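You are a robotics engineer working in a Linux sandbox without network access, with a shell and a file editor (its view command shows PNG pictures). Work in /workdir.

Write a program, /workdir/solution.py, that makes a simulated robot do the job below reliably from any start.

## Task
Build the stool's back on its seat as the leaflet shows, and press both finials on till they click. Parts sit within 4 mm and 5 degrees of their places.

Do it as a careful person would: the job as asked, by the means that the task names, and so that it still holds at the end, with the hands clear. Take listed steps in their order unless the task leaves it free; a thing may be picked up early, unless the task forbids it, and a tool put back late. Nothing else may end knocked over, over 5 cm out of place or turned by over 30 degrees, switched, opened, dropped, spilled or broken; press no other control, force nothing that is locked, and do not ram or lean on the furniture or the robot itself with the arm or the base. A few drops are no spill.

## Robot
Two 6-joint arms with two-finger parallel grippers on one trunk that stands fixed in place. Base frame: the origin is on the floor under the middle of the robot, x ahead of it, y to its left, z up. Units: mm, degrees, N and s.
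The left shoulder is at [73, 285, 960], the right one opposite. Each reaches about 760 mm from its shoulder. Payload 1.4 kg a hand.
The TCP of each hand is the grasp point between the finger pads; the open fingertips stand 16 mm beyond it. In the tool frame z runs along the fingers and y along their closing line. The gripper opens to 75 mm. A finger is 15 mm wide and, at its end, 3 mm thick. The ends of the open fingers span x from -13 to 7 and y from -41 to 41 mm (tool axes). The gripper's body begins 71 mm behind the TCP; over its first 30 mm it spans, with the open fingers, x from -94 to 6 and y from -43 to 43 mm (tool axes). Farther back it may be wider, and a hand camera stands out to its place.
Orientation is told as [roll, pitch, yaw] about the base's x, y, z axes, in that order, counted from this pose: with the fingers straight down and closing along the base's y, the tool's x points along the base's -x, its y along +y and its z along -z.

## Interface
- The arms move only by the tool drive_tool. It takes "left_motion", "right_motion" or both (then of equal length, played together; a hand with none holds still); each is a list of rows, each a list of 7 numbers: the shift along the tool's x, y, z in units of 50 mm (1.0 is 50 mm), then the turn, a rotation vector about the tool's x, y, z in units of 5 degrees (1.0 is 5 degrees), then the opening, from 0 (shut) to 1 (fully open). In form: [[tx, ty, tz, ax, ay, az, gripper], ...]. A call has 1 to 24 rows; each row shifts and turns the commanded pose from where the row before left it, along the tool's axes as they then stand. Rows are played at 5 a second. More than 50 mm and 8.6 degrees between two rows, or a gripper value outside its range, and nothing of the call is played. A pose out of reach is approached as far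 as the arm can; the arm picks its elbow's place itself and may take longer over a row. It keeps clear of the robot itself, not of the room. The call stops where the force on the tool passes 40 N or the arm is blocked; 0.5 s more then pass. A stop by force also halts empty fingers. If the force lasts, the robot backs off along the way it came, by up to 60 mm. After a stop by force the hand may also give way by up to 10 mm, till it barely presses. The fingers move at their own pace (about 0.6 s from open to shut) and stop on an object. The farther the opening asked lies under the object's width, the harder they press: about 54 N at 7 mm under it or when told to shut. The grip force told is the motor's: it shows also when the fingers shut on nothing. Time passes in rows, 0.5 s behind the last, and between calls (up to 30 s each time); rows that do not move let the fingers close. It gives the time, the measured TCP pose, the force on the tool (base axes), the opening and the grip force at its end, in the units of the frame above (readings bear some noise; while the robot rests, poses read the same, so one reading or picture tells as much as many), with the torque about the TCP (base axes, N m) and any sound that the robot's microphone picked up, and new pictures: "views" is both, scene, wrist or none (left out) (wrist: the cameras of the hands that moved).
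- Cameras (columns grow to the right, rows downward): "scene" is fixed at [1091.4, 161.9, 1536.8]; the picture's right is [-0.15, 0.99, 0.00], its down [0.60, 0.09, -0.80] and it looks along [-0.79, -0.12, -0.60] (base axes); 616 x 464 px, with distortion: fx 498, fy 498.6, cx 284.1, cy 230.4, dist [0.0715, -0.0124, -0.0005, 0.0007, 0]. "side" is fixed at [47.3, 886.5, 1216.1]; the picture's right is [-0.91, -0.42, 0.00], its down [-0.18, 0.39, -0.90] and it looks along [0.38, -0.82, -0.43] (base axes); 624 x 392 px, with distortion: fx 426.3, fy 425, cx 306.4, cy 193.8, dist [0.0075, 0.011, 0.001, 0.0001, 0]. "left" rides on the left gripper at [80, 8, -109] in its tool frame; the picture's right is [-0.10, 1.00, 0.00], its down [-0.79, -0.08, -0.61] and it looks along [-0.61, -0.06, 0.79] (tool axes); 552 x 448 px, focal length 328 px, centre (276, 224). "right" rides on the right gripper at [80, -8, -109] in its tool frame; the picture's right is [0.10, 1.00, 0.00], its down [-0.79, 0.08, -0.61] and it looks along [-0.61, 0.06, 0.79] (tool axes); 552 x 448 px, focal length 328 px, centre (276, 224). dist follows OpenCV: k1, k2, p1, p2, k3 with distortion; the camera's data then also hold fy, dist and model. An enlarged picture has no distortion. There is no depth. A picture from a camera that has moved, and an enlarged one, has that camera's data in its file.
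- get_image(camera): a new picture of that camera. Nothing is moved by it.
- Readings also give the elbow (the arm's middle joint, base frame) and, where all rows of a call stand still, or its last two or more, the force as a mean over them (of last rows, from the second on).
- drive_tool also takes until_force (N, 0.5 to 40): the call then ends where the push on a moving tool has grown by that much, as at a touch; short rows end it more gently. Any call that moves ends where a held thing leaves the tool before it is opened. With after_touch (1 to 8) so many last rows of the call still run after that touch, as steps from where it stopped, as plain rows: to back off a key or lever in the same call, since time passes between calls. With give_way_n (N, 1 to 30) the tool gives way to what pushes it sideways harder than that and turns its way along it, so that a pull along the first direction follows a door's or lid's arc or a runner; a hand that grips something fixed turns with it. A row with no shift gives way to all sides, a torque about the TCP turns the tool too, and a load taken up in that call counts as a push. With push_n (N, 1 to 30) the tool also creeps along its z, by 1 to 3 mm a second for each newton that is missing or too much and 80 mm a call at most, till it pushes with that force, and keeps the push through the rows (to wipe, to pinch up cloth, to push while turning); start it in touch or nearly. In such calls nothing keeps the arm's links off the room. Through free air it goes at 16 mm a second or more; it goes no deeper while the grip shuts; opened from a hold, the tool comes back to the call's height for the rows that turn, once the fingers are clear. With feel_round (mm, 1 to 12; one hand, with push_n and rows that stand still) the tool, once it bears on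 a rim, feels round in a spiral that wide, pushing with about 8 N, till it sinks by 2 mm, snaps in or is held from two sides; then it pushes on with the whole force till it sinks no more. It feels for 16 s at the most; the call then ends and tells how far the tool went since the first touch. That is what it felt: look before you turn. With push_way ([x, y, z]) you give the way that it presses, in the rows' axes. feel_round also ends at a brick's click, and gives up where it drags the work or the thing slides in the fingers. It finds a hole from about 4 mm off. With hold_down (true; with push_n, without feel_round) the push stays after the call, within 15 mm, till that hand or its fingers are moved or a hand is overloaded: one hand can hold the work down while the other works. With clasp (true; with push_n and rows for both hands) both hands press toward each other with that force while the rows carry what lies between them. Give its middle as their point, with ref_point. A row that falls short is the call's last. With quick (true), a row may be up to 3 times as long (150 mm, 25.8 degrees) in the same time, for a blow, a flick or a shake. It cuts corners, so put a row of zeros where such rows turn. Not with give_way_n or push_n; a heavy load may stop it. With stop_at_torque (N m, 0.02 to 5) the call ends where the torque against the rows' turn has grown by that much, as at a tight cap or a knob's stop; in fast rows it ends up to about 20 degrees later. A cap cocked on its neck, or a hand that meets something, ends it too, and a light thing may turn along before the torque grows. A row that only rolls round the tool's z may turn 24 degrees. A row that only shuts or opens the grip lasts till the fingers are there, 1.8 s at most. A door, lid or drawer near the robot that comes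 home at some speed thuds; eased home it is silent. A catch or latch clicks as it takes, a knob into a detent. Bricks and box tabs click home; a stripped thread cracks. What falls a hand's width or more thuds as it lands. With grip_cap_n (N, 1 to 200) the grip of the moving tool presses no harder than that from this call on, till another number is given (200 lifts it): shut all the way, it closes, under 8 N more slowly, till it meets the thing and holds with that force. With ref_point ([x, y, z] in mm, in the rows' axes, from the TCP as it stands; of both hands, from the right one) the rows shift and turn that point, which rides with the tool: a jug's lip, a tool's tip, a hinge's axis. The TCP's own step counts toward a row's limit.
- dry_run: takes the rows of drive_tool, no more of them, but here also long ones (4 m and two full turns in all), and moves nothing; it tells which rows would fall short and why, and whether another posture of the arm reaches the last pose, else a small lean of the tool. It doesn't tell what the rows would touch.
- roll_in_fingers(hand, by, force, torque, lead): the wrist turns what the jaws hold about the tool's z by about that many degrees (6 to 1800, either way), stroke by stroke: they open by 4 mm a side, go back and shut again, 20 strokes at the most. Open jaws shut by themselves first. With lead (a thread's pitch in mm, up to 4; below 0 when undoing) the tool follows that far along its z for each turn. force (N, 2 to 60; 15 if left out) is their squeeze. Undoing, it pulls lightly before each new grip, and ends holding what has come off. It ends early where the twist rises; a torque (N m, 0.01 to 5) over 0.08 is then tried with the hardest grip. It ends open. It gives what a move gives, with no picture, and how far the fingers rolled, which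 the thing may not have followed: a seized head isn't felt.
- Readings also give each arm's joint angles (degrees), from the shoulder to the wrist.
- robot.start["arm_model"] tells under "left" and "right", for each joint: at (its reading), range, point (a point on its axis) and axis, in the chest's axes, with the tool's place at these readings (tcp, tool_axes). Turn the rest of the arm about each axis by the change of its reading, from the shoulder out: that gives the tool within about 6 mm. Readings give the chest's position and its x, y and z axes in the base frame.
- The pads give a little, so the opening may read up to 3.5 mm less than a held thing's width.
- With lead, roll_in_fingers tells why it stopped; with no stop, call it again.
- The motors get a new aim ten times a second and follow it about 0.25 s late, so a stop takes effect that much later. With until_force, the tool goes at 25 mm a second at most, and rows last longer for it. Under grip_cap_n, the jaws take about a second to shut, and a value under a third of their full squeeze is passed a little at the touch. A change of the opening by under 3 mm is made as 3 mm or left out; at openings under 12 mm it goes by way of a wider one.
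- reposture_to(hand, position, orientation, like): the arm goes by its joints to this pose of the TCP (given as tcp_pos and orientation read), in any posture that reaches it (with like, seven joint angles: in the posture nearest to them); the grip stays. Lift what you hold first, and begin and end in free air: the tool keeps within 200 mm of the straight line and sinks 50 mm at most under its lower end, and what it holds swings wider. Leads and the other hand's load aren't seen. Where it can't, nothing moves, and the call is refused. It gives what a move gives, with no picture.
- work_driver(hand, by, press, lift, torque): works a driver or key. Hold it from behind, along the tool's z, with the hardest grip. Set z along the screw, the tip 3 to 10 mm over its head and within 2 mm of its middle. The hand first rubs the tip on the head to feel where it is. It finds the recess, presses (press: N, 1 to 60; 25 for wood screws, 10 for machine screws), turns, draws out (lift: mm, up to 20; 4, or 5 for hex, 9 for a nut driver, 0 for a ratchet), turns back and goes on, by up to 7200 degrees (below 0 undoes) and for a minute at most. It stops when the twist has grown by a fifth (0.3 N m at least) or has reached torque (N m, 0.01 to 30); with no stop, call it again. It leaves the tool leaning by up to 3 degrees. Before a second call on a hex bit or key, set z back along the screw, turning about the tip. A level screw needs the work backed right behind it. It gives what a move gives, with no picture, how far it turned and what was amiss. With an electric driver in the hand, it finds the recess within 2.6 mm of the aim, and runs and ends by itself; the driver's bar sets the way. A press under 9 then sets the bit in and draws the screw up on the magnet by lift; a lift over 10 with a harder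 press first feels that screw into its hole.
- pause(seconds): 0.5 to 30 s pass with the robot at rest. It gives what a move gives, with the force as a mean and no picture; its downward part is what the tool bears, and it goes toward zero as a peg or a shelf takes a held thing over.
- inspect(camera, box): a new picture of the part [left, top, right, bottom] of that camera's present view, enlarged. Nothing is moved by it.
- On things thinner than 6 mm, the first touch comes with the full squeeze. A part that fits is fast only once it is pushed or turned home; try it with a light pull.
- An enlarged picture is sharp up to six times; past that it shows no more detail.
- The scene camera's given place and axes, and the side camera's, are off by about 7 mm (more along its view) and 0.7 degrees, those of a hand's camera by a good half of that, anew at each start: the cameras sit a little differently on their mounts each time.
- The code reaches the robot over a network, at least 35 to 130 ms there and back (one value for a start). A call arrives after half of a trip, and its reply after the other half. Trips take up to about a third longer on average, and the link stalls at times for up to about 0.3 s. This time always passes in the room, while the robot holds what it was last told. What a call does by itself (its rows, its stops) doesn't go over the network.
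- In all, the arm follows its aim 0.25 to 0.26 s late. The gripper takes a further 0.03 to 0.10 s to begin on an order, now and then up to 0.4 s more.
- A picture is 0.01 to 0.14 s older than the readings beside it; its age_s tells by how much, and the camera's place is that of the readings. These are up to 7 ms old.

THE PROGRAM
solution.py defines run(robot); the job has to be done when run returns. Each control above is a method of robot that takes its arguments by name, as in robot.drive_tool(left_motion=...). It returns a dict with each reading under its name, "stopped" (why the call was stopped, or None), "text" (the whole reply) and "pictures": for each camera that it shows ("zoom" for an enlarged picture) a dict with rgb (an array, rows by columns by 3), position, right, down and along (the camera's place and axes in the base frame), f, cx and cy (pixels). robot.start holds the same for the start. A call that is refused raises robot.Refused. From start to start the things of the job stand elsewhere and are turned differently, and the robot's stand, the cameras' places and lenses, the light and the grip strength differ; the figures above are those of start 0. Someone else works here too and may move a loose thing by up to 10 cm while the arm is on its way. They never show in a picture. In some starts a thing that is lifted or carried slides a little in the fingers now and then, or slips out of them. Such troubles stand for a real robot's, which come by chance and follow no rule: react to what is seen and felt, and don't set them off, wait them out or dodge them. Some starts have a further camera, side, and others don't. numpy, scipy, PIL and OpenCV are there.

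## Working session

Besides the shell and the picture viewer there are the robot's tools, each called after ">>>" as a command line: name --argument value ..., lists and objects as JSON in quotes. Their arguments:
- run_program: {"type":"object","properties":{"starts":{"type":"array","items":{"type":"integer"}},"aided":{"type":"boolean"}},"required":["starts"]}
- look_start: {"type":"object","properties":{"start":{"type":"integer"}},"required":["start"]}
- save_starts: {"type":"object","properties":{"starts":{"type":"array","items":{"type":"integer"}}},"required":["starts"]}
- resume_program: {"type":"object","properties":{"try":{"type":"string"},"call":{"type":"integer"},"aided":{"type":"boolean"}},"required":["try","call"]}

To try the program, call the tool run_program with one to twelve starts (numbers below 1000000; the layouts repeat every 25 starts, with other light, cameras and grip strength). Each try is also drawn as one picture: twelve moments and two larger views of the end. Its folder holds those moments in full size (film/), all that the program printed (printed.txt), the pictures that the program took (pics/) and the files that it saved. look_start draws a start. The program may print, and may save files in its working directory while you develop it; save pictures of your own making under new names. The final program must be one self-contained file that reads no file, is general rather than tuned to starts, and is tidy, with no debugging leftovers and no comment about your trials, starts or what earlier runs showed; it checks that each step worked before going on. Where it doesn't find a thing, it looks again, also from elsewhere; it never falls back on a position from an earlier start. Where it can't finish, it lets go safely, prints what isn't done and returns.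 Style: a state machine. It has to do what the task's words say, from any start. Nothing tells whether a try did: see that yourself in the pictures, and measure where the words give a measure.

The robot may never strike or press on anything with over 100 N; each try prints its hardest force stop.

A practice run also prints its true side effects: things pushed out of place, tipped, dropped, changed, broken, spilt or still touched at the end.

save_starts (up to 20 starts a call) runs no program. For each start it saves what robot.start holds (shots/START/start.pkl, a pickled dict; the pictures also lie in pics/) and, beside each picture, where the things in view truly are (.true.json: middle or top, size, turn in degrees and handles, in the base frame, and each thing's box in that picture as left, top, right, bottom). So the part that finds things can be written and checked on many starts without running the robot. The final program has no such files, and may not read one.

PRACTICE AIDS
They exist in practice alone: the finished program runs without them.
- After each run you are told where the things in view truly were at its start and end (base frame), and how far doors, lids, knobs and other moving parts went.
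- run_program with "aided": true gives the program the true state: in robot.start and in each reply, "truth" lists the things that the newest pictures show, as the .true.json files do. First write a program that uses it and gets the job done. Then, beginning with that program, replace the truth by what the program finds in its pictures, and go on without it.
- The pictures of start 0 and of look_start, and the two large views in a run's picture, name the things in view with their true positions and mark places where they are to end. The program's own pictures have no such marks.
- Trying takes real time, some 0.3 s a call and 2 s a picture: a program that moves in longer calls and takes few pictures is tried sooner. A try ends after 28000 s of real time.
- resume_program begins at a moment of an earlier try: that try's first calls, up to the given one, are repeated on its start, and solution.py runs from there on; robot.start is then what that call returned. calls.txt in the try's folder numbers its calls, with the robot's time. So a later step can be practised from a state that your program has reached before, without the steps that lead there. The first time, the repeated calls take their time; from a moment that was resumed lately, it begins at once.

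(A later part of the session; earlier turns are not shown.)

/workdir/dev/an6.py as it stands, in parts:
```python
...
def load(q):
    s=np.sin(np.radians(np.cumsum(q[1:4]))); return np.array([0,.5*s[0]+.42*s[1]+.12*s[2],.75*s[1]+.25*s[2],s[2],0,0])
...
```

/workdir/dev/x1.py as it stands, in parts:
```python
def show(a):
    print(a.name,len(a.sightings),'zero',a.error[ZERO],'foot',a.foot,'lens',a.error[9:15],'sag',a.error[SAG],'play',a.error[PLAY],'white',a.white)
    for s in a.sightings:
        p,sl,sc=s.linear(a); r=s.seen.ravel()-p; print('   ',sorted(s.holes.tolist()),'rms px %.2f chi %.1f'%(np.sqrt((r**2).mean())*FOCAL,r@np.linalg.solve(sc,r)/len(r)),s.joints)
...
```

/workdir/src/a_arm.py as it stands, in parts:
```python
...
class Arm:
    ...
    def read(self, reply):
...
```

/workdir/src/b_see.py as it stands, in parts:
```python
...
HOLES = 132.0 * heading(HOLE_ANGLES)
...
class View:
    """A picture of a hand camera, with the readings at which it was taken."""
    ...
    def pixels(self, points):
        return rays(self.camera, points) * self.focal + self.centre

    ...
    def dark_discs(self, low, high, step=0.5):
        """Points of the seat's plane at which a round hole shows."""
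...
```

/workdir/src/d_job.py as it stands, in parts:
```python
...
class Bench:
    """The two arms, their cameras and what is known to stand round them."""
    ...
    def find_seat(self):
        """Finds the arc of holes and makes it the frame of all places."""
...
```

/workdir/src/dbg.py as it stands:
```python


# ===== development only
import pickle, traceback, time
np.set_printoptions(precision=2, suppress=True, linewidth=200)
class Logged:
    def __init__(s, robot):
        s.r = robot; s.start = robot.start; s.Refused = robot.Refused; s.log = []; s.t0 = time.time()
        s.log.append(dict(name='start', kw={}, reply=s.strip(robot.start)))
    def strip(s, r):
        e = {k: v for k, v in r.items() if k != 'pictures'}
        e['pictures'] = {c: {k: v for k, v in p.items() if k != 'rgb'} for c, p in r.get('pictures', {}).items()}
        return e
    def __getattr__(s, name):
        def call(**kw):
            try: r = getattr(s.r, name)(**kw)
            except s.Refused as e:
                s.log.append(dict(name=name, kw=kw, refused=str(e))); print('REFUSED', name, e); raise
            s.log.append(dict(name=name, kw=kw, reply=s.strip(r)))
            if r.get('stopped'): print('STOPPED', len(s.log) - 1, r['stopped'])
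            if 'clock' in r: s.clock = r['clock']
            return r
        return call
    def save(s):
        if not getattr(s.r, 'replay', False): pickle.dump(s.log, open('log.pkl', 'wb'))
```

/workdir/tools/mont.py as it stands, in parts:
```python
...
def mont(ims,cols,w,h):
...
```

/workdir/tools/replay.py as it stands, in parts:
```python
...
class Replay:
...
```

>>> run_program --starts '[1,0,7,13]' --aided true

```text
start 1: the program ran to its end; ended at 51 s after 31 calls; force stops 0; side effects: none; picture: runs/010_start1/film.png
truly, at the start (base frame, mm): back post middle [575.0, -390.0, 842.0], turned -90.0 degrees; spindle middle [505.0, -250.0, 827.0], turned -90.0 degrees; spindle middle [435.0, -320.0, 827.0], turned -90.0 degrees; spindle middle [505.0, -320.0, 827.0], turned -90.0 degrees; spindle middle [505.0, -390.0, 827.0], turned -90.0 degrees; spindle middle [575.0, -320.0, 827.0], turned -90.0 degrees; spindle middle [435.0, -250.0, 827.0], turned -90.0 degrees; back post middle [575.0, -250.0, 842.0], turned -90.0 degrees; back rail middle [453.0, 358.0, 756.0], turned 3.0 degrees; ball finial middle [535.0, -198.0, 754.0], turned 47.0 degrees; ball finial middle [303.0, -199.0, 754.0], turned -33.0 degrees; stool seat middle [458.0, 0.0, 754.0], turned -90.0 degrees
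truly, at the end (base frame, mm): back post middle [575.0, -390.0, 842.0], turned -90.0 degrees; spindle middle [505.0, -250.0, 827.0], turned -90.0 degrees; spindle middle [435.0, -320.0, 827.0], turned -90.0 degrees; spindle middle [505.0, -320.0, 827.0], turned -90.0 degrees; spindle middle [505.0, -390.0, 827.0], turned -90.0 degrees; spindle middle [575.0, -320.0, 827.0], turned -90.0 degrees; spindle middle [435.0, -250.0, 827.0], turned -90.0 degrees; back post middle [575.0, -250.0, 842.0], turned -90.0 degrees; back rail middle [453.0, 358.0, 756.0], turned 3.0 degrees; ball finial middle [535.0, -198.0, 754.0], turned 47.0 degrees; ball finial middle [303.0, -199.0, 754.0], turned -33.0 degrees; stool seat middle [458.0, 0.0, 754.0], turned -90.0 degrees
seat [463.82  -2.94 769.24]
left 6 zero [-0.38  0.35 -0.04 -2.61 -0.18 -1.72] foot [-406.44  299.58  194.28] lens [ 5.76  2.73 -7.73 -0.09  0.44  0.01] sag [ 0.16 -0.41  0.26] play [-0.09 -0.02  0.03 -0.05 -0.08 -0.16] white [1.12 1.02 0.87]
    [0, 1, 2, 3, 4, 5, 6, 7] rms px 0.26 chi 0.3 [37.   19.53 72.2  75.78 96.49 32.08]
    [0, 1, 2, 3, 4, 5, 6, 7] rms px 0.32 chi 0.6 [30.16 42.16 45.46 77.91 90.19  7.33]
    [0, 1, 2, 3, 4, 5, 6] rms px 0.84 chi 0.2 [ 44.81  50.74  44.96  72.91 112.4   23.48]
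    [0, 1, 2, 3, 4, 5, 6, 7] rms px 0.88 chi 0.4 [14.9  43.73 63.14 59.2  64.13 -9.14]
    [1, 2, 3, 4, 5] rms px 0.91 chi 0.3 [ 38.63  57.44  36.33  72.44 102.08 -19.3 ]
    [0, 1, 2, 3, 4, 5, 6, 7] rms px 1.32 chi 0.3 [ 34.58  28.97 111.63  -3.16  98.43  14.44]
Traceback (most recent call last):
  File "solution.py", line 725, in run
    b.learn_arm(R,[]); show(R)
    ~~~~~~~~~~~^^^^^^
  File "solution.py", line 687, in learn_arm
    raise Trouble(f"the {arm.name} arm's errors could not be learnt")
<run_path>.Trouble: the right arm's errors could not be learnt

start 0: the program ran to its end; ended at 57 s after 37 calls; force stops 0; side effects: none; picture: runs/010_start0/film.png
truly, at the start (base frame, mm): back post middle [475.0, -340.0, 842.0], turned -90.0 degrees; spindle middle [405.0, -200.0, 827.0], turned -90.0 degrees; spindle middle [335.0, -270.0, 827.0], turned -90.0 degrees; spindle middle [405.0, -270.0, 827.0], turned -90.0 degrees; spindle middle [405.0, -340.0, 827.0], turned -90.0 degrees; spindle middle [475.0, -270.0, 827.0], turned -90.0 degrees; spindle middle [335.0, -200.0, 827.0], turned -90.0 degrees; back post middle [475.0, -200.0, 842.0], turned -90.0 degrees; back rail middle [357.0, 369.0, 756.0], turned 154.0 degrees; ball finial middle [417.0, -463.0, 754.0], turned -75.0 degrees; ball finial middle [231.0, -309.0, 754.0], turned 82.0 degrees; stool seat middle [358.0, 50.0, 754.0], turned -90.0 degrees
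truly, at the end (base frame, mm): back post middle [475.0, -340.0, 842.0], turned -90.0 degrees; spindle middle [405.0, -200.0, 827.0], turned -90.0 degrees; spindle middle [335.0, -270.0, 827.0], turned -90.0 degrees; spindle middle [405.0, -270.0, 827.0], turned -90.0 degrees; spindle middle [405.0, -340.0, 827.0], turned -90.0 degrees; spindle middle [475.0, -270.0, 827.0], turned -90.0 degrees; spindle middle [335.0, -200.0, 827.0], turned -90.0 degrees; back post middle [475.0, -200.0, 842.0], turned -90.0 degrees; back rail middle [357.0, 369.0, 756.0], turned 154.0 degrees; ball finial middle [417.0, -463.0, 754.0], turned -75.0 degrees; ball finial middle [231.0, -309.0, 754.0], turned 82.0 degrees; stool seat middle [358.0, 50.0, 754.0], turned -90.0 degrees; leaflet middle [660.0, 316.0, 873.0], turned -86.0 degrees
seat [362.27  55.52 775.96]
left 6 zero [-0.32 -0.42 -0.21 -2.66  0.34 -0.31] foot [-307.67  249.58  190.31] lens [-5.04  2.19 -2.5  -0.2  -0.26 -0.  ] sag [-0.05 -0.28  0.17] play [-0.15 -0.01 -0.03 -0.05 -0.08 -0.1 ] white [1.1  1.02 0.87]
    [0, 1, 2, 3, 4, 5, 6, 7] rms px 0.67 chi 1.1 [37.07 19.36 72.68 75.41 96.56 31.77]
    [0, 1, 2, 3, 4, 5, 6, 7] rms px 0.42 chi 0.7 [31.01 17.13 83.29 70.41 88.63  5.38]
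    [0, 1, 2, 3, 4, 5, 6, 7] rms px 0.25 chi 0.2 [ 49.9   21.9   91.79  58.45 112.5   28.1 ]
    [0, 1, 2, 3, 4, 5, 6, 7] rms px 0.52 chi 0.7 [ 11.01  17.77 101.8   50.05  62.2  -15.13]
    [1, 2, 3, 4, 5] rms px 0.47 chi 0.3 [ 41.92  39.58  71.18  65.49 102.49 -16.5 ]
    [0, 1, 2, 3, 4, 5, 6, 7] rms px 0.68 chi 0.2 [ 37.65   8.15 141.81 -10.85  99.39  15.02]
right 5 zero [-1.16  0.47 -0.25  0.46 -0.9   2.63] foot [-297.44 -352.27  190.98] lens [-1.17  2.31  3.03 -0.01 -0.06  0.27] sag [-0.24 -0.34  0.21] play [-0.15 -0.05  0.01 -0.12 -0.11 -0.05] white [1.07 1.03 0.9 ]
    [0, 1, 2, 3, 4, 5, 6, 7] rms px 0.51 chi 0.5 [44.8  25.54 69.36 72.06 89.22  5.05]
    [0, 1, 2, 3, 4, 5, 6, 7] rms px 0.57 chi 0.2 [ 43.28  13.89 103.    36.62  91.78  48.12]
    [1, 2, 3, 4, 5, 6, 7] rms px 1.10 chi 0.3 [ 36.6   10.68 106.66  34.69  82.26 -50.28]
    [1, 2, 3, 4, 5, 6, 7] rms px 0.57 chi 0.3 [32.75 59.28 34.63 78.09 75.76 23.44]
    [0, 1, 2, 3, 4, 5, 6, 7] rms px 1.10 chi 0.2 [ 44.47  16.8  128.69 -11.    94.75   7.9 ]
True
[np.int64(1), np.int64(2), np.int64(0)]
True
[np.int64(3), np.int64(2), np.int64(1), np.int64(0)]
True
[]
True
clock 57.0

start 7: the program ran to its end; ended at 61 s after 38 calls; force stops 0; side effects: none; picture: runs/010_start7/film.png
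truly, at the start (base frame, mm): back post middle [525.0, -290.0, 842.0], turned -90.0 degrees; spindle middle [455.0, -150.0, 827.0], turned -90.0 degrees; spindle middle [385.0, -220.0, 827.0], turned -90.0 degrees; spindle middle [455.0, -220.0, 827.0], turned -90.0 degrees; spindle middle [455.0, -290.0, 827.0], turned -90.0 degrees; spindle middle [525.0, -220.0, 827.0], turned -90.0 degrees; spindle middle [385.0, -150.0, 827.0], turned -90.0 degrees; back post middle [525.0, -150.0, 842.0], turned -90.0 degrees; back rail middle [392.0, 428.0, 756.0], turned 172.0 degrees; ball finial middle [470.0, -417.0, 754.0], turned -144.0 degrees; ball finial middle [620.0, -3.0, 754.0], turned 55.0 degrees; stool seat middle [408.0, 100.0, 754.0], turned -90.0 degrees
truly, at the end (base frame, mm): back post middle [525.0, -290.0, 842.0], turned -90.0 degrees; spindle middle [455.0, -150.0, 827.0], turned -90.0 degrees; spindle middle [385.0, -220.0, 827.0], turned -90.0 degrees; spindle middle [455.0, -220.0, 827.0], turned -90.0 degrees; spindle middle [455.0, -290.0, 827.0], turned -90.0 degrees; spindle middle [525.0, -220.0, 827.0], turned -90.0 degrees; spindle middle [385.0, -150.0, 827.0], turned -90.0 degrees; back post middle [525.0, -150.0, 842.0], turned -90.0 degrees; back rail middle [392.0, 428.0, 756.0], turned 172.0 degrees; ball finial middle [470.0, -417.0, 754.0], turned -144.0 degrees; ball finial middle [620.0, -3.0, 754.0], turned 55.0 degrees; stool seat middle [408.0, 100.0, 754.0], turned -90.0 degrees
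seat [392.09  82.46 765.28]
left 6 zero [-0.15 -0.07  0.22  1.73 -0.01 -1.27] foot [-336.41  200.65  190.81] lens [-3.96  0.93  1.22 -0.37 -0.31  0.12] sag [-0.11 -0.2   0.17] play [-0.18 -0.05  0.01 -0.08 -0.04 -0.13] white [1.14 1.   0.86]
    [0, 1, 2, 3, 4, 5, 6, 7] rms px 0.57 chi 0.3 [36.86 18.71 72.44 75.53 96.05 31.88]
    [0, 1, 2, 3, 4, 5, 6, 7] rms px 0.33 chi 0.5 [24.29 18.01 80.38 67.82 89.37  4.91]
    [0, 1, 2, 3, 4, 5, 6, 7] rms px 0.21 chi 0.2 [ 41.57  21.76  89.77  54.82 111.59  25.  ]
    [0, 1, 2, 3, 4, 5, 6, 7] rms px 0.61 chi 0.7 [  2.38  19.79  97.46  48.97  61.29 -18.67]
    [1, 2, 3, 4, 5] rms px 0.71 chi 0.2 [ 34.63  39.63  68.82  62.19 102.37 -18.05]
    [0, 1, 2, 3, 4, 5, 6, 7] rms px 0.63 chi 0.2 [ 28.18   8.32 140.83 -15.43  96.18  12.79]
right 5 zero [-0.94  0.29 -0.34 -1.83 -0.52  0.9 ] foot [-359.24 -399.8   193.22] lens [-2.77  2.64 -2.27 -0.08 -0.49  0.13] sag [ 0.03 -0.23  0.1 ] play [-0.15 -0.06  0.01 -0.06 -0.12 -0.08] white [1.09 1.01 0.9 ]
    [1, 2, 3, 4, 5, 6, 7] rms px 0.25 chi 0.1 [41.66 43.81 41.08 79.94 90.97  4.13]
    [0, 1, 2, 3, 4, 5, 6, 7] rms px 0.46 chi 0.2 [44.99 31.76 80.42 45.02 95.81 58.58]
    [1, 2, 3, 4, 5, 6, 7] rms px 0.85 chi 0.1 [ 39.12  27.45  86.46  40.14  86.91 -39.42]
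    [0, 1, 2, 3, 4, 5, 6, 7] rms px 0.22 chi 0.3 [33.28 53.52 51.5  55.26 76.6  37.39]
    [0, 1, 2, 3, 4, 5, 6, 7] rms px 0.68 chi 0.2 [ 46.22  33.25 105.82  -0.15 101.38  16.4 ]
True
[np.int64(0), np.int64(1), np.int64(2)]
True
[np.int64(1), np.int64(2), np.int64(3), np.int64(4), np.int64(0)]
True
[]
True
clock 60.3

start 13: the program ran to its end; ended at 61 s after 40 calls; force stops 0; side effects: none; picture: runs/010_start13/film.png
truly, at the start (base frame, mm): back post middle [575.0, -290.0, 842.0], turned -90.0 degrees; spindle middle [505.0, -150.0, 827.0], turned -90.0 degrees; spindle middle [435.0, -220.0, 827.0], turned -90.0 degrees; spindle middle [505.0, -220.0, 827.0], turned -90.0 degrees; spindle middle [505.0, -290.0, 827.0], turned -90.0 degrees; spindle middle [575.0, -220.0, 827.0], turned -90.0 degrees; spindle middle [435.0, -150.0, 827.0], turned -90.0 degrees; back post middle [575.0, -150.0, 842.0], turned -90.0 degrees; back rail middle [449.0, 456.0, 756.0], turned 118.0 degrees; ball finial middle [336.0, -244.0, 754.0], turned -146.0 degrees; ball finial middle [290.0, -130.0, 754.0], turned -95.0 degrees; stool seat middle [457.0, 100.0, 754.0], turned -90.0 degrees
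truly, at the end (base frame, mm): back post middle [575.0, -290.0, 842.0], turned -90.0 degrees; spindle middle [505.0, -150.0, 827.0], turned -90.0 degrees; spindle middle [435.0, -220.0, 827.0], turned -90.0 degrees; spindle middle [505.0, -220.0, 827.0], turned -90.0 degrees; spindle middle [505.0, -290.0, 827.0], turned -90.0 degrees; spindle middle [575.0, -220.0, 827.0], turned -90.0 degrees; spindle middle [435.0, -150.0, 827.0], turned -90.0 degrees; back post middle [575.0, -150.0, 842.0], turned -90.0 degrees; back rail middle [449.0, 456.0, 756.0], turned 118.0 degrees; ball finial middle [336.0, -244.0, 754.0], turned -146.0 degrees; ball finial middle [290.0, -130.0, 754.0], turned -95.0 degrees; stool seat middle [457.0, 100.0, 754.0], turned -90.0 degrees
seat [462.27 100.76 770.02]
left 6 zero [-0.76 -0.24 -0.05 -0.62 -1.23  0.86] foot [-398.78  200.32  190.8 ] lens [-0.03  1.45 -1.06 -0.7   0.06 -0.05] sag [ 0.13 -0.32  0.27] play [-0.12 -0.03 -0.01 -0.09 -0.02 -0.07] white [1.08 0.99 0.92]
    [0, 1, 2, 3, 4, 5, 6, 7] rms px 0.21 chi 0.2 [37.09 18.27 73.37 74.94 96.71 32.18]
    [0, 1, 2, 3, 4, 5, 6, 7] rms px 0.51 chi 0.8 [22.36 32.35 59.78 75.31 90.61  5.01]
    [0, 1, 2, 3, 4, 5, 6, 7] rms px 0.56 chi 0.1 [ 37.88  35.46  69.97  62.44 113.47  23.51]
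    [0, 1, 2, 3, 4, 5, 6, 7] rms px 0.49 chi 0.4 [  4.5   29.09  85.53  50.1   64.29 -13.15]
    [0, 1, 2, 3, 4, 5] rms px 0.78 chi 0.5 [ 32.41  56.77  38.69  76.06 105.28 -20.29]
    [0, 1, 2, 3, 4, 5, 6, 7] rms px 1.06 chi 0.3 [ 26.63  19.63 126.16  -9.63  99.19  12.54]
right 5 zero [-0.87 -0.1  -2.1   3.12 -0.04 -2.61] foot [-389.39 -397.27  192.9 ] lens [ 3.65 -1.63 -5.57  0.37 -0.   -0.04] sag [ 1.02  1.2  -0.26] play [-0.09  0.01  0.04 -0.05 -0.11 -0.06] white [1.03 1.01 0.96]
    [0, 1, 2, 3, 4, 5, 6, 7] rms px 1.25 chi 0.3 [38.08 45.92 41.42 71.37 88.3   5.83]
    [0, 1, 2, 3, 4, 5, 6, 7] rms px 2.95 chi 0.7 [41.84 39.56 68.33 44.17 93.42 58.13]
    [1, 2, 3, 4, 5, 6, 7] rms px 1.44 chi 0.3 [ 36.91  33.41  78.03  38.3   85.14 -38.6 ]
    [0, 1, 2, 3, 4, 5, 6] rms px 5.99 chi 1.5 [43.15 38.24 97.53 -3.11 97.55 16.47]
    [1, 2, 5, 6, 7] rms px 1.31 chi 0.3 [ 54.49  62.58  41.81  50.53 122.94  34.35]
True
[]
True
[np.int64(0), np.int64(1), np.int64(2), np.int64(3)]
True
[]
True
clock 59.8
```

```bash
cd /workdir; cat > tools/rp.py <<'E'
import sys,time
sys.path.insert(0,'/workdir/tools')
from replay import *
from mont import mont
def build(*files):
    g={}; exec(compile(''.join(open(f).read() for f in files),'sol','exec'),g); return g
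def draw(v,pts=None,col=(0,255,0),img=None,r=1):
    im=np.ascontiguousarray(v.rgb[:,:,::-1]).copy() if img is None else img
    if pts is not None and len(pts):
        for u in v.pixels(np.asarray(pts).reshape(-1,3)):
            if np.isfinite(u).all() and abs(u).max()<5000: cv2.circle(im,tuple((u*16).astype(int).tolist()),int(16*r),col,1,cv2.LINE_AA,4)
    return im
E
cat > dev/t2.py <<'E'
import sys; sys.path.insert(0,'tools')
from rp import *
ims=[]
for D in sys.argv[1:]:
    g=build('src/a_arm.py','src/b_see.py','src/d_job.py','src/dbg.py','dev/x1.py')
    reg=g['register']; ff=g['find_fingertips']
    def register(v,*a,**k):
        d=v.dark_discs(g['HOLES'].min(0)-90,g['HOLES'].max(0)+90); im=draw(v,d,(255,0,0),r=6); draw(v,g['HOLES'],(0,255,255),im)
        r=reg(v,*a,**k); draw(v,g['HOLES'],(0,255,0),im)
        if v.arm.name=='right': ims.append((im,str(len(r))))
        return r
    def find(v): r=ff(v); print('tips',r); return r
    g['register']=register; g['find_fingertips']=find
    try: g['run'](Replay(D))
    except End as e: print(e)
cv2.imwrite('tmp/a.png',mont(ims,4,440,357))
E
python dev/t2.py runs/010_start1 runs/010_start13 | grep -v rms
```

```text
Traceback (most recent call last):
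  File "/workdir/dev/t2.py", line 14, in <module>
    try: g['run'](Replay(D))
                  ~~~~~~^^^
  File "/workdir/tools/replay.py", line 7, in __init__
    s.log=pickle.load(open(D+'/log.pkl','rb')); s.n=0; s.upto=upto; s.D=D
                      ~~~~^^^^^^^^^^^^^^^^^^^
FileNotFoundError: [Errno 2] No such file or directory: 'runs/010_start1/log.pkl'
```

View /workdir/tmp/a.png

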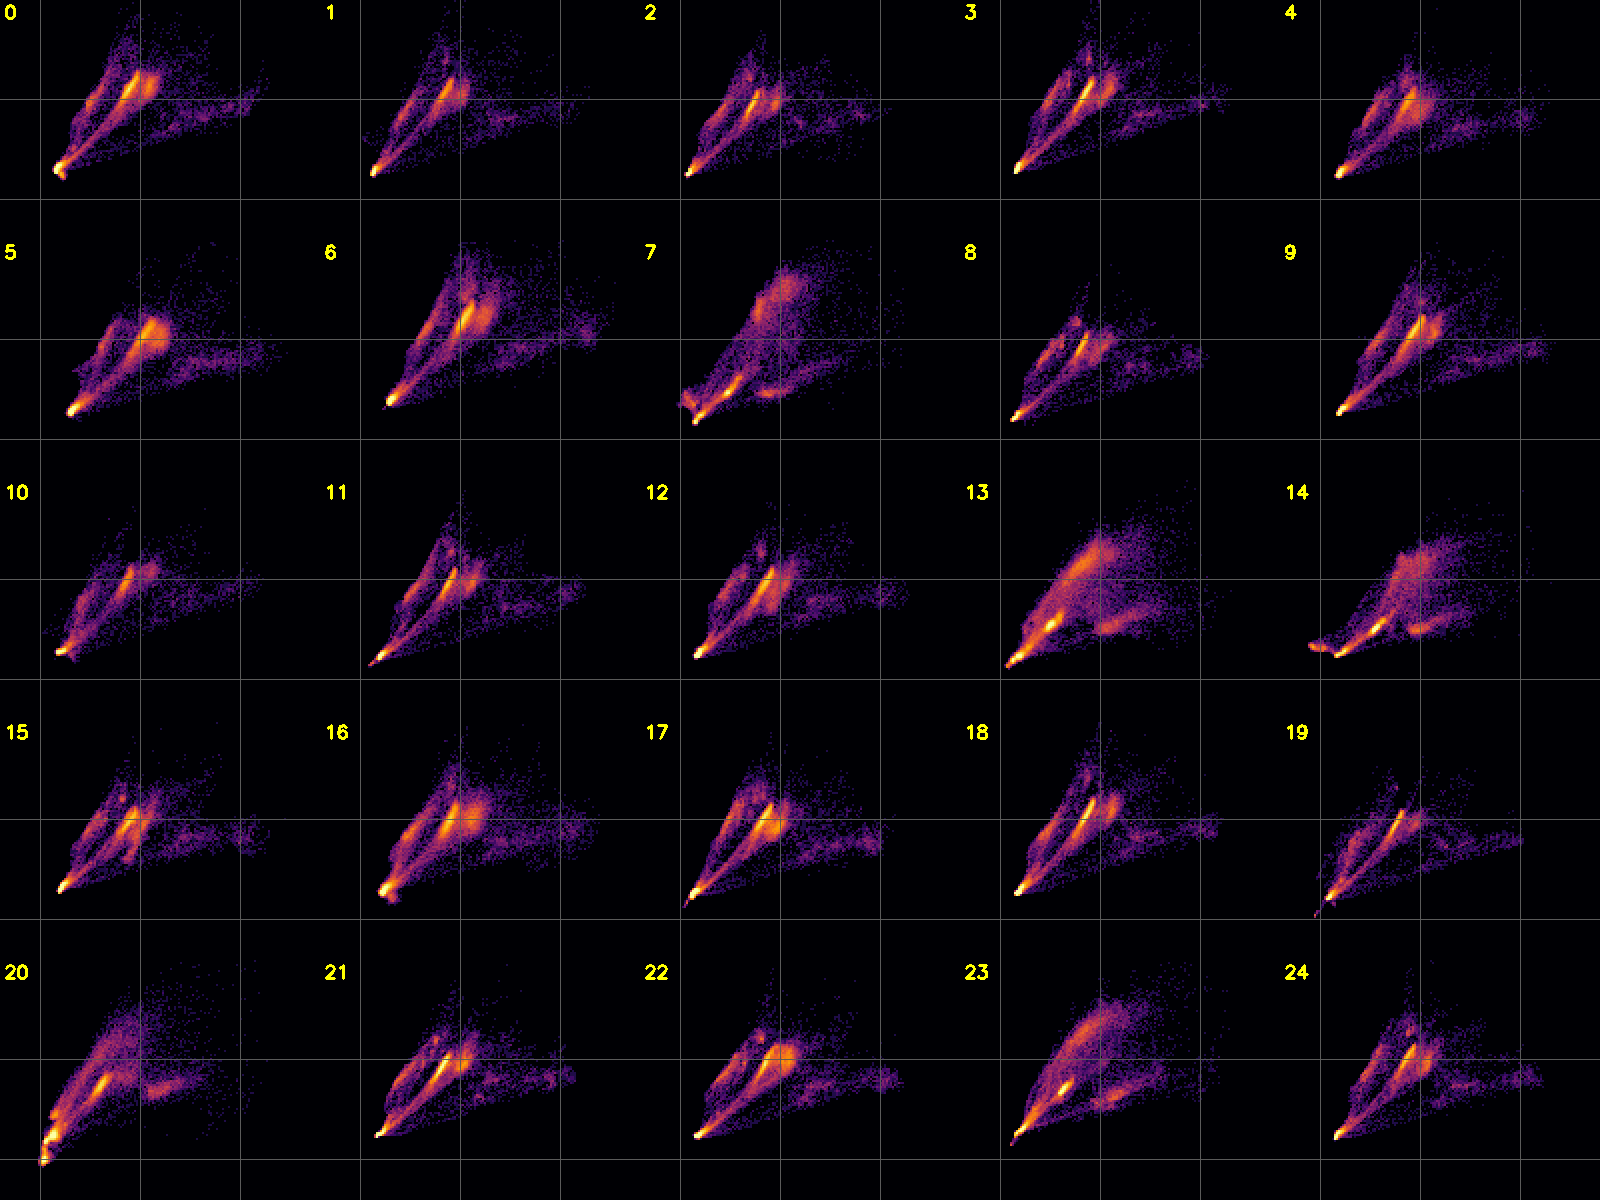

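```bash
cd /workdir; sed -i "s/if not getattr(s.r, 'replay', False):/if type(s.r).__name__ != 'Replay':/" src/dbg.py; cat src/a_arm.py src/b_see.py src/d_job.py src/dbg.py dev/x1.py > solution.py; ls runs/010_start1; head -c 1200 runs/010_start1/calls.txt
```

```text
calls.txt
film
film.png
pics
printed.txt
solution.py
1 2.0 s drive_tool
2 2.1 s get_image
3 4.6 s drive_tool
4 4.7 s get_image
5 6.7 s drive_tool
6 6.8 s get_image
7 9.7 s drive_tool
8 9.8 s get_image
9 12.6 s drive_tool
10 12.7 s get_image
11 15.7 s drive_tool
12 15.8 s get_image
13 19.5 s drive_tool
14 24.1 s drive_tool
15 24.1 s get_image
16 27.9 s drive_tool
17 28.0 s get_image
18 32.3 s drive_tool
19 32.4 s get_image
20 36.6 s drive_tool
21 36.7 s get_image
22 39.7 s drive_tool
23 39.8 s get_image
24 42.3 s drive_tool
25 42.4 s get_image
26 45.2 s drive_tool
27 45.3 s get_image
28 48.0 s drive_tool
29 48.1 s get_image
30 50.9 s drive_tool
31 51.0 s get_image
```

>>> run_program --starts '[1,13]' --aided true

```text
start 1: the program ran to its end; ended at 51 s after 31 calls; force stops 0; side effects: none; picture: runs/011_start1/film.png
truly, at the start (base frame, mm): back post middle [575.0, -390.0, 842.0], turned -90.0 degrees; spindle middle [505.0, -250.0, 827.0], turned -90.0 degrees; spindle middle [435.0, -320.0, 827.0], turned -90.0 degrees; spindle middle [505.0, -320.0, 827.0], turned -90.0 degrees; spindle middle [505.0, -390.0, 827.0], turned -90.0 degrees; spindle middle [575.0, -320.0, 827.0], turned -90.0 degrees; spindle middle [435.0, -250.0, 827.0], turned -90.0 degrees; back post middle [575.0, -250.0, 842.0], turned -90.0 degrees; back rail middle [453.0, 358.0, 756.0], turned 3.0 degrees; ball finial middle [535.0, -198.0, 754.0], turned 47.0 degrees; ball finial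 middle [303.0, -199.0, 754.0], turned -33.0 degrees; stool seat middle [458.0, 0.0, 754.0], turned -90.0 degrees
truly, at the end (base frame, mm): back post middle [575.0, -390.0, 842.0], turned -90.0 degrees; spindle middle [505.0, -250.0, 827.0], turned -90.0 degrees; spindle middle [435.0, -320.0, 827.0], turned -90.0 degrees; spindle middle [505.0, -320.0, 827.0], turned -90.0 degrees; spindle middle [505.0, -390.0, 827.0], turned -90.0 degrees; spindle middle [575.0, -320.0, 827.0], turned -90.0 degrees; spindle middle [435.0, -250.0, 827.0], turned -90.0 degrees; back post middle [575.0, -250.0, 842.0], turned -90.0 degrees; back rail middle [453.0, 358.0, 756.0], turned 3.0 degrees; ball finial middle [535.0, -198.0, 754.0], turned 47.0 degrees; ball finial middle [303.0, -199.0, 754.0], turned -33.0 degrees; stool seat middle [458.0, 0.0, 754.0], turned -90.0 degrees
seat [463.82  -2.94 769.24]
left 6 zero [-0.35  0.34 -0.13 -2.45 -0.16 -1.58] foot [-406.02  299.91  193.91] lens [ 5.65  2.71 -7.68 -0.07  0.41  0.1 ] sag [ 0.05 -0.37  0.24] play [-0.13 -0.02  0.03 -0.04 -0.1  -0.15] white [1.12 1.02 0.87]
    [0, 1, 2, 3, 4, 5, 6, 7] rms px 0.25 chi 0.3 [37.   19.53 72.2  75.78 96.49 32.08]
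    [0, 1, 2, 3, 4, 5, 6, 7] rms px 0.28 chi 0.4 [30.15 41.97 45.69 77.76 90.32  7.59]
    [0, 1, 2, 3, 4, 5, 6] rms px 0.28 chi 0.1 [ 44.8   51.17  43.91  73.06 112.48  23.71]
    [0, 1, 2, 3, 4, 5, 6, 7] rms px 0.90 chi 0.5 [14.97 43.75 63.2  59.27 64.39 -8.89]
    [1, 2, 3, 4, 5] rms px 0.44 chi 0.5 [ 38.73  56.91  37.35  71.77 102.07 -19.51]
    [0, 1, 2, 3, 4, 5, 6, 7] rms px 1.25 chi 0.2 [ 34.45  29.1  111.49  -3.05  98.26  14.55]
Traceback (most recent call last):
  File "solution.py", line 725, in run
    b.learn_arm(R,[]); show(R)
    ~~~~~~~~~~~^^^^^^
  File "solution.py", line 687, in learn_arm
    raise Trouble(f"the {arm.name} arm's errors could not be learnt")
<run_path>.Trouble: the right arm's errors could not be learnt

start 13: the program ran to its end; ended at 55 s after 37 calls; force stops 0; side effects: none; picture: runs/011_start13/film.png
truly, at the start (base frame, mm): back post middle [575.0, -290.0, 842.0], turned -90.0 degrees; spindle middle [505.0, -150.0, 827.0], turned -90.0 degrees; spindle middle [435.0, -220.0, 827.0], turned -90.0 degrees; spindle middle [505.0, -220.0, 827.0], turned -90.0 degrees; spindle middle [505.0, -290.0, 827.0], turned -90.0 degrees; spindle middle [575.0, -220.0, 827.0], turned -90.0 degrees; spindle middle [435.0, -150.0, 827.0], turned -90.0 degrees; back post middle [575.0, -150.0, 842.0], turned -90.0 degrees; back rail middle [449.0, 456.0, 756.0], turned 118.0 degrees; ball finial middle [336.0, -244.0, 754.0], turned -146.0 degrees; ball finial middle [290.0, -130.0, 754.0], turned -95.0 degrees; stool seat middle [457.0, 100.0, 754.0], turned -90.0 degrees
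truly, at the end (base frame, mm): back post middle [575.0, -290.0, 842.0], turned -90.0 degrees; spindle middle [505.0, -150.0, 827.0], turned -90.0 degrees; spindle middle [435.0, -220.0, 827.0], turned -90.0 degrees; spindle middle [505.0, -220.0, 827.0], turned -90.0 degrees; spindle middle [505.0, -290.0, 827.0], turned -90.0 degrees; spindle middle [575.0, -220.0, 827.0], turned -90.0 degrees; spindle middle [435.0, -150.0, 827.0], turned -90.0 degrees; back post middle [575.0, -150.0, 842.0], turned -90.0 degrees; back rail middle [449.0, 456.0, 756.0], turned 118.0 degrees; ball finial middle [336.0, -244.0, 754.0], turned -146.0 degrees; ball finial middle [290.0, -130.0, 754.0], turned -95.0 degrees; stool seat middle [457.0, 100.0, 754.0], turned -90.0 degrees
seat [461.28 101.84 769.14]
left 6 zero [-0.78  0.01 -0.22 -0.64 -1.25  0.85] foot [-399.4   200.65  191.06] lens [ 0.14  1.44 -0.9  -0.74 -0.02 -0.03] sag [-0.06 -0.27  0.26] play [-0.11 -0.02 -0.01 -0.11 -0.02 -0.06] white [1.08 0.99 0.92]
    [0, 1, 2, 3, 4, 5, 6, 7] rms px 0.30 chi 0.1 [37.07 18.29 73.29 75.14 96.75 32.19]
    [0, 1, 2, 3, 4, 5, 6, 7] rms px 0.46 chi 0.3 [22.24 32.17 60.1  75.39 90.61  4.85]
    [0, 1, 2, 3, 4, 5, 6, 7] rms px 0.60 chi 0.1 [ 37.93  35.78  69.1   63.17 113.33  23.66]
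    [0, 1, 2, 3, 4, 5, 6, 7] rms px 0.59 chi 0.6 [  4.52  30.    84.06  51.27  64.14 -13.16]
    [0, 1, 2, 3, 4, 5] rms px 0.98 chi 0.5 [ 32.29  57.91  36.34  77.59 105.53 -20.25]
    [0, 1, 2, 3, 4, 5, 6, 7] rms px 1.08 chi 0.4 [ 26.74  19.71 125.59  -8.79  99.5   12.57]
right 5 zero [-0.74  0.9  -0.04  2.05  0.13 -2.62] foot [-390.01 -397.26  197.11] lens [ 4.34 -1.77 -6.34  0.42 -0.04  0.09] sag [-0.07 -0.24  0.15] play [-0.12 -0.09  0.03 -0.01 -0.09 -0.07] white [1.03 1.01 0.96]
    [0, 1, 2, 3, 4, 5, 6, 7] rms px 0.96 chi 0.2 [38.04 46.31 40.51 71.75 88.38  5.77]
    [0, 1, 2, 3, 4, 5, 6, 7] rms px 0.76 chi 0.1 [41.72 39.56 68.54 43.96 93.21 57.85]
    [1, 2, 3, 4, 5, 6, 7] rms px 1.24 chi 0.2 [ 36.9   33.28  78.72  37.34  85.11 -38.85]
    [0, 1, 2, 3, 4, 5, 6, 7] rms px 0.63 chi 0.3 [34.74 47.57 58.38 45.9  82.58 44.8 ]
    [0, 1, 2, 3, 4, 5, 6, 7] rms px 1.59 chi 0.3 [42.86 38.29 97.75 -3.21 97.06 16.15]
True
[np.int64(0), np.int64(1), np.int64(2)]
True
[np.int64(1), np.int64(2), np.int64(3), np.int64(4), np.int64(0)]
True
[]
True
clock 54.4
```

```bash
cd /workdir; rm -f tmp/a.png; python dev/t2.py runs/011_start1 runs/011_start13 | grep -v rms
```

```text
seat [463.82  -2.94 769.24]
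tips [ 5.5   2.73 -7.29]
left 6 zero [-0.35  0.34 -0.13 -2.45 -0.16 -1.58] foot [-406.02  299.91  193.91] lens [ 5.65  2.71 -7.68 -0.07  0.41  0.1 ] sag [ 0.05 -0.37  0.24] play [-0.13 -0.02  0.03 -0.04 -0.1  -0.15] white [1.12 1.02 0.87]
tips None
tips None
tips None
tips None
tips None
Traceback (most recent call last):
  File "sol", line 725, in run
  File "sol", line 687, in learn_arm
Trouble: the right arm's errors could not be learnt
seat [461.28 101.84 769.14]
tips [-0.27  1.45 -0.71]
left 6 zero [-0.78  0.01 -0.22 -0.64 -1.25  0.85] foot [-399.4   200.65  191.06] lens [ 0.14  1.44 -0.9  -0.74 -0.02 -0.03] sag [-0.06 -0.27  0.26] play [-0.11 -0.02 -0.01 -0.11 -0.02 -0.06] white [1.08 0.99 0.92]
tips [ 3.95 -1.54 -6.35]
right 5 zero [-0.74  0.9  -0.04  2.05  0.13 -2.62] foot [-390.01 -397.26  197.11] lens [ 4.34 -1.77 -6.34  0.42 -0.04  0.09] sag [-0.07 -0.24  0.15] play [-0.12 -0.09  0.03 -0.01 -0.09 -0.07] white [1.03 1.01 0.96]
True
[np.int64(0), np.int64(1), np.int64(2)]
True
[np.int64(1), np.int64(2), np.int64(3), np.int64(4), np.int64(0)]
True
[]
True
clock 54.4
```

View /workdir/tmp/a.png

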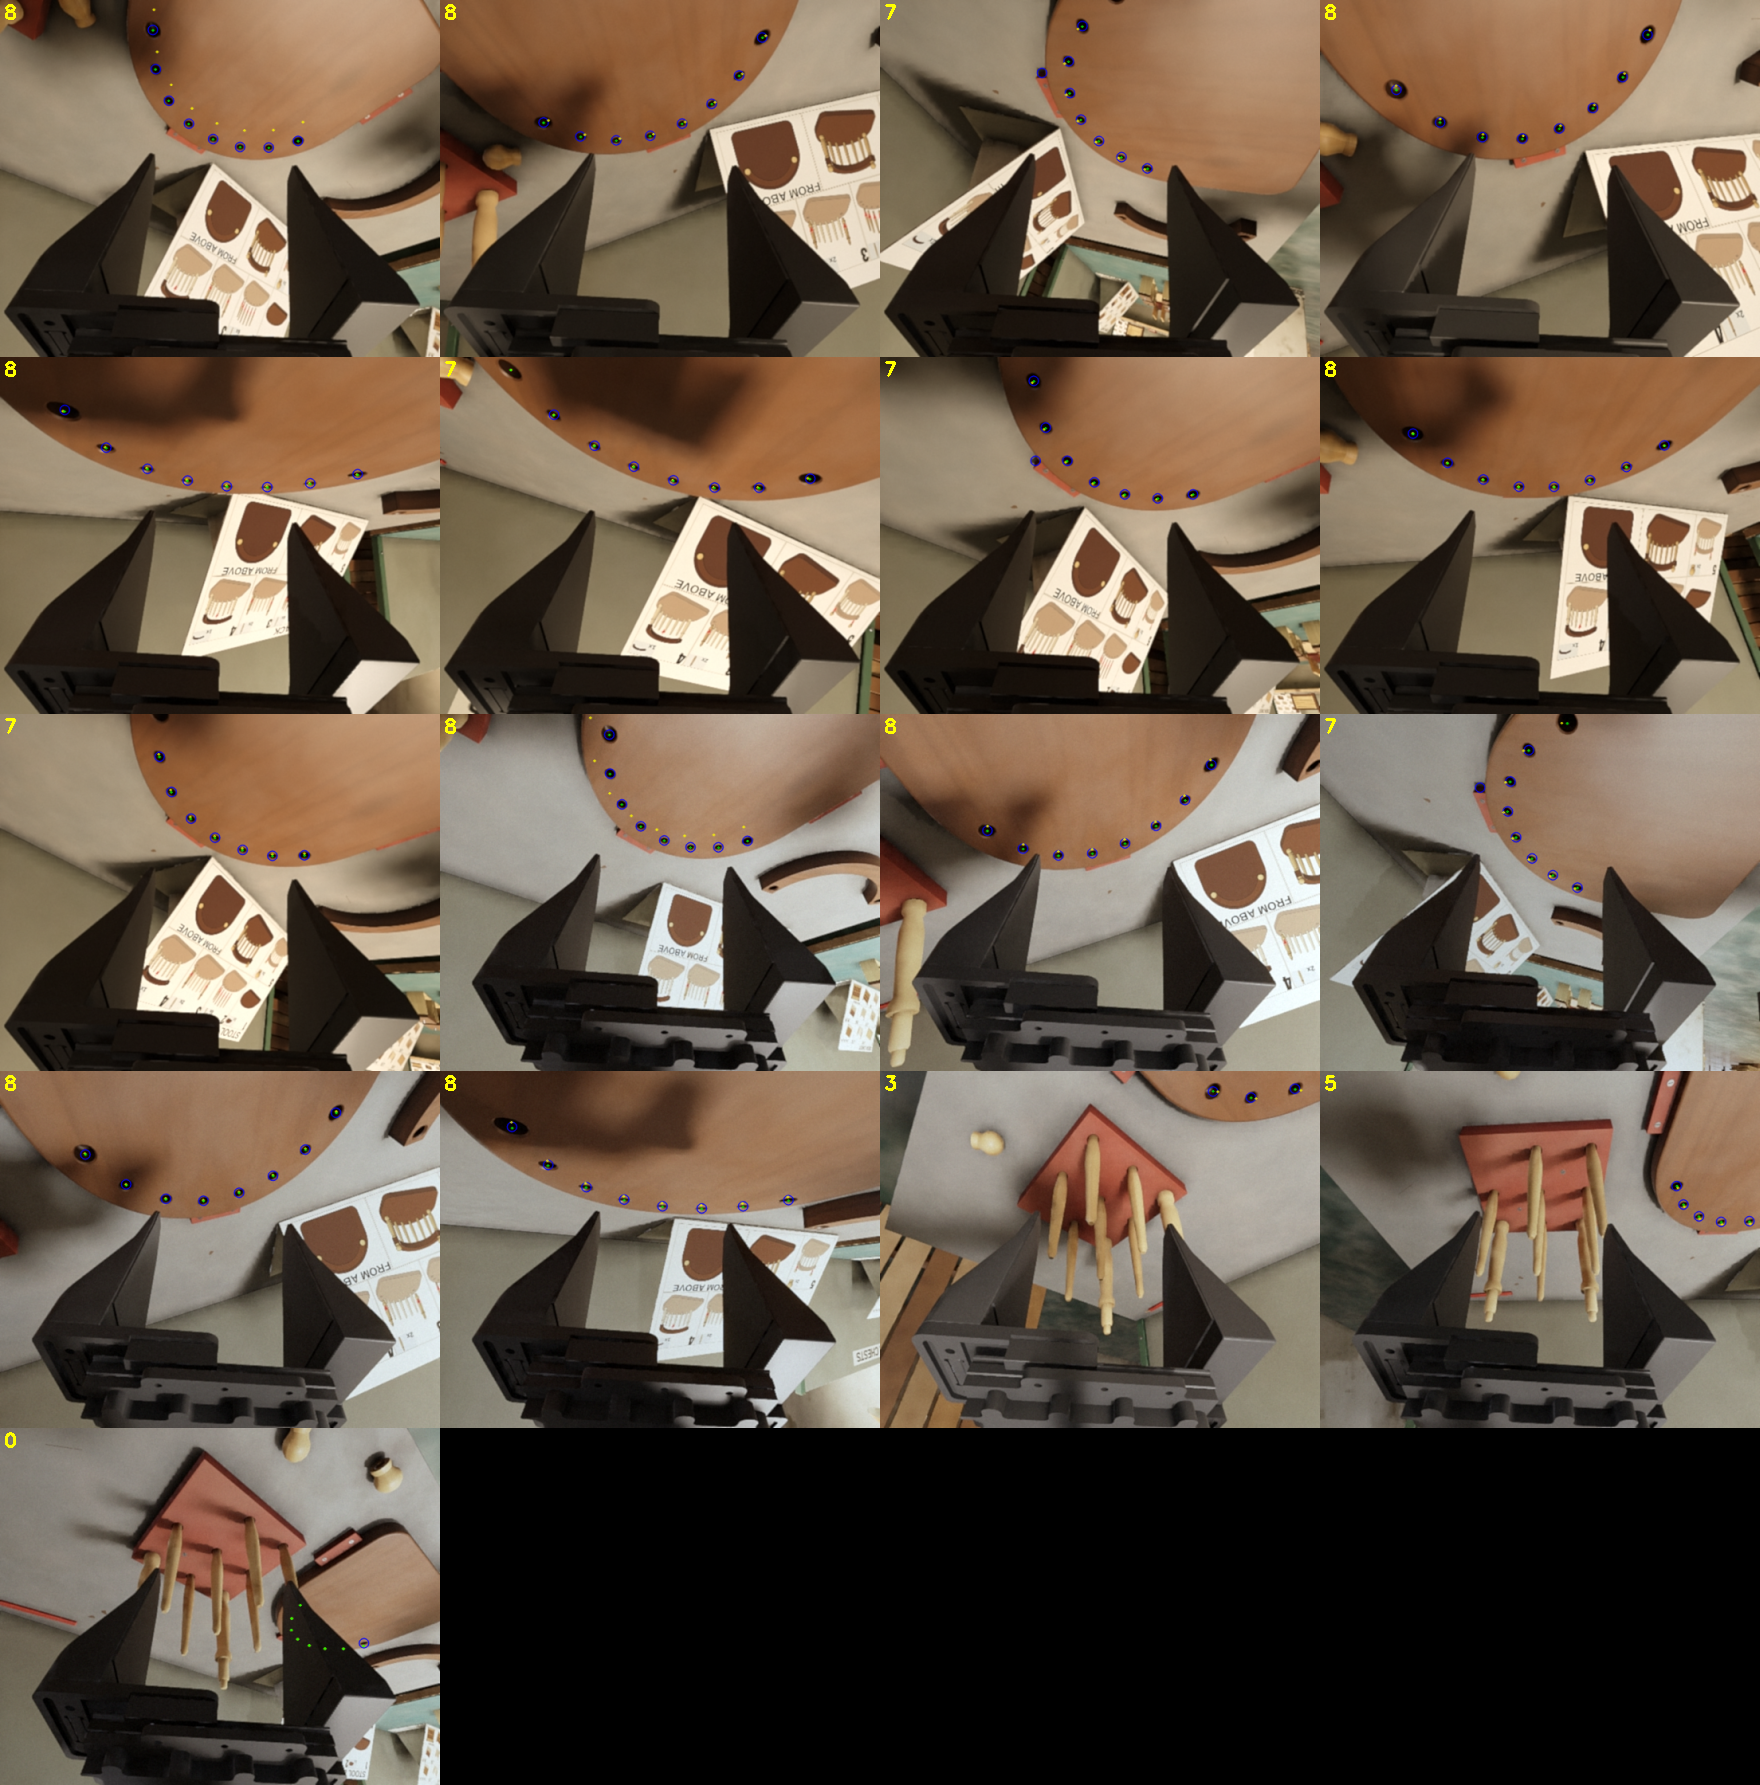

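```bash
cd /workdir; rm -f tmp/a.png; cat > dev/t3.py <<'E'
import sys,json; sys.path.insert(0,'tools')
from rp import *
g=build('src/a_arm.py','src/b_see.py','src/d_job.py','src/dbg.py','dev/x1.py'); globals().update(g)
r=Replay('runs/011_start13'); b=Bench(r); b.find_seat(); ims=[]
for f in sorted(glob.glob('runs/010_start13/pics/*_right.png'))[1:8]:
    p=json.load(open(f[:-3]+'json')); p['rgb']=cv2.imread(f)[:,:,::-1].copy(); v=View(b.right,p)
    d=v.dark_discs(HOLES.min(0)-90,HOLES.max(0)+90); im=draw(v,d,(255,0,0),r=6); draw(v,HOLES,(0,255,255),im)
    k=register(v,least=5); print(f,p['age_s'],v.joints,len(k),b.right.error[:9]); draw(v,HOLES,(0,255,0),im); ims.append((im,f[-13:]))
show(b.right)
cv2.imwrite('tmp/a.png',mont(ims,4,380,308))
E
python dev/t3.py; cat runs/010_start13/calls.txt | tr '\n' ';'
```

```text
runs/010_start13/pics/018_right.png 0.026 [38.08 45.92 41.42 71.37 88.3   5.83] 8 [   0.7     0.63    0.86    1.1     1.22   -0.9  -387.49 -410.17  207.57]
runs/010_start13/pics/021_right.png 0.042 [41.84 39.56 68.33 44.17 93.42 58.13] 8 [  -0.13    0.06    0.85    1.87    0.23   -1.86 -386.06 -401.02  200.03]
runs/010_start13/pics/023_right.png 0.034 [ 36.91  33.41  78.03  38.3   85.14 -38.6 ] 7 [  -0.9     0.26    0.97    1.41    0.12   -2.61 -391.45 -396.54  201.7 ]
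runs/010_start13/pics/026_right.png 0.026 [35.49 68.43 25.36 60.66 83.66 39.9 ] 0 [  -0.9     0.26    0.97    1.41    0.12   -2.61 -391.45 -396.54  201.7 ]
runs/010_start13/pics/028_right.png 0.022 [43.15 38.24 97.53 -3.11 97.55 16.47] 7 [   0.12   -1.28    0.44    2.49    0.44   -1.71 -384.73 -402.75  199.45]
runs/010_start13/pics/031_right.png 0.028 [ 54.49  62.58  41.81  50.53 122.94  34.35] 5 [  -0.38   -0.31   -1.43    2.71    0.05   -2.2  -389.28 -402.76  195.95]
runs/010_start13/pics/033_right.png 0.044 [ 31.29  24.95  70.5   78.06 105.58  87.48] 0 [  -0.38   -0.31   -1.43    2.71    0.05   -2.2  -389.28 -402.76  195.95]
right 5 zero [-0.38 -0.31 -1.43  2.71  0.05 -2.2 ] foot [-389.28 -402.76  195.95] lens [ 2.63 -1.87  0.08  0.45  0.07 -0.09] sag [ 0.91  0.97 -0.18] play [-0.1  -0.05  0.   -0.05 -0.1  -0.1 ] white [1. 1. 1.]
    [0, 1, 2, 3, 4, 5, 6, 7] rms px 1.67 chi 0.5 [38.08 45.92 41.42 71.37 88.3   5.83]
    [0, 1, 2, 3, 4, 5, 6, 7] rms px 2.52 chi 0.5 [41.84 39.56 68.33 44.17 93.42 58.13]
    [1, 2, 3, 4, 5, 6, 7] rms px 1.63 chi 0.4 [ 36.91  33.41  78.03  38.3   85.14 -38.6 ]
    [0, 1, 2, 3, 4, 5, 6] rms px 4.83 chi 1.0 [43.15 38.24 97.53 -3.11 97.55 16.47]
    [1, 2, 5, 6, 7] rms px 2.21 chi 0.6 [ 54.49  62.58  41.81  50.53 122.94  34.35]
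1 2.0 s drive_tool;2 2.1 s get_image;3 4.7 s drive_tool;4 4.8 s get_image;5 7.3 s drive_tool;6 7.4 s get_image;7 10.4 s drive_tool;8 10.5 s get_image;9 13.6 s drive_tool;10 13.7 s get_image;11 16.9 s drive_tool;12 17.0 s get_image;13 20.5 s drive_tool;14 23.9 s drive_tool;15 24.0 s get_image;16 27.2 s drive_tool;17 27.3 s get_image;18 32.1 s drive_tool;19 32.2 s get_image;20 36.6 s drive_tool;21 36.8 s get_image;22 39.5 s drive_tool;23 39.6 s get_image;24 42.0 s drive_tool;25 42.1 s get_image;26 46.1 s drive_tool;27 46.2 s get_image;28 49.0 s drive_tool;29 49.1 s get_image;30 51.9 s drive_tool;31 52.0 s get_image;32 58.4 s drive_tool;33 59.8 s drive_tool;34 59.9 s get_image;35 60.2 s inspect;36 60.3 s inspect;37 60.4 s inspect;38 60.6 s inspect;39 60.7 s inspect;40 60.8 s inspect;
```

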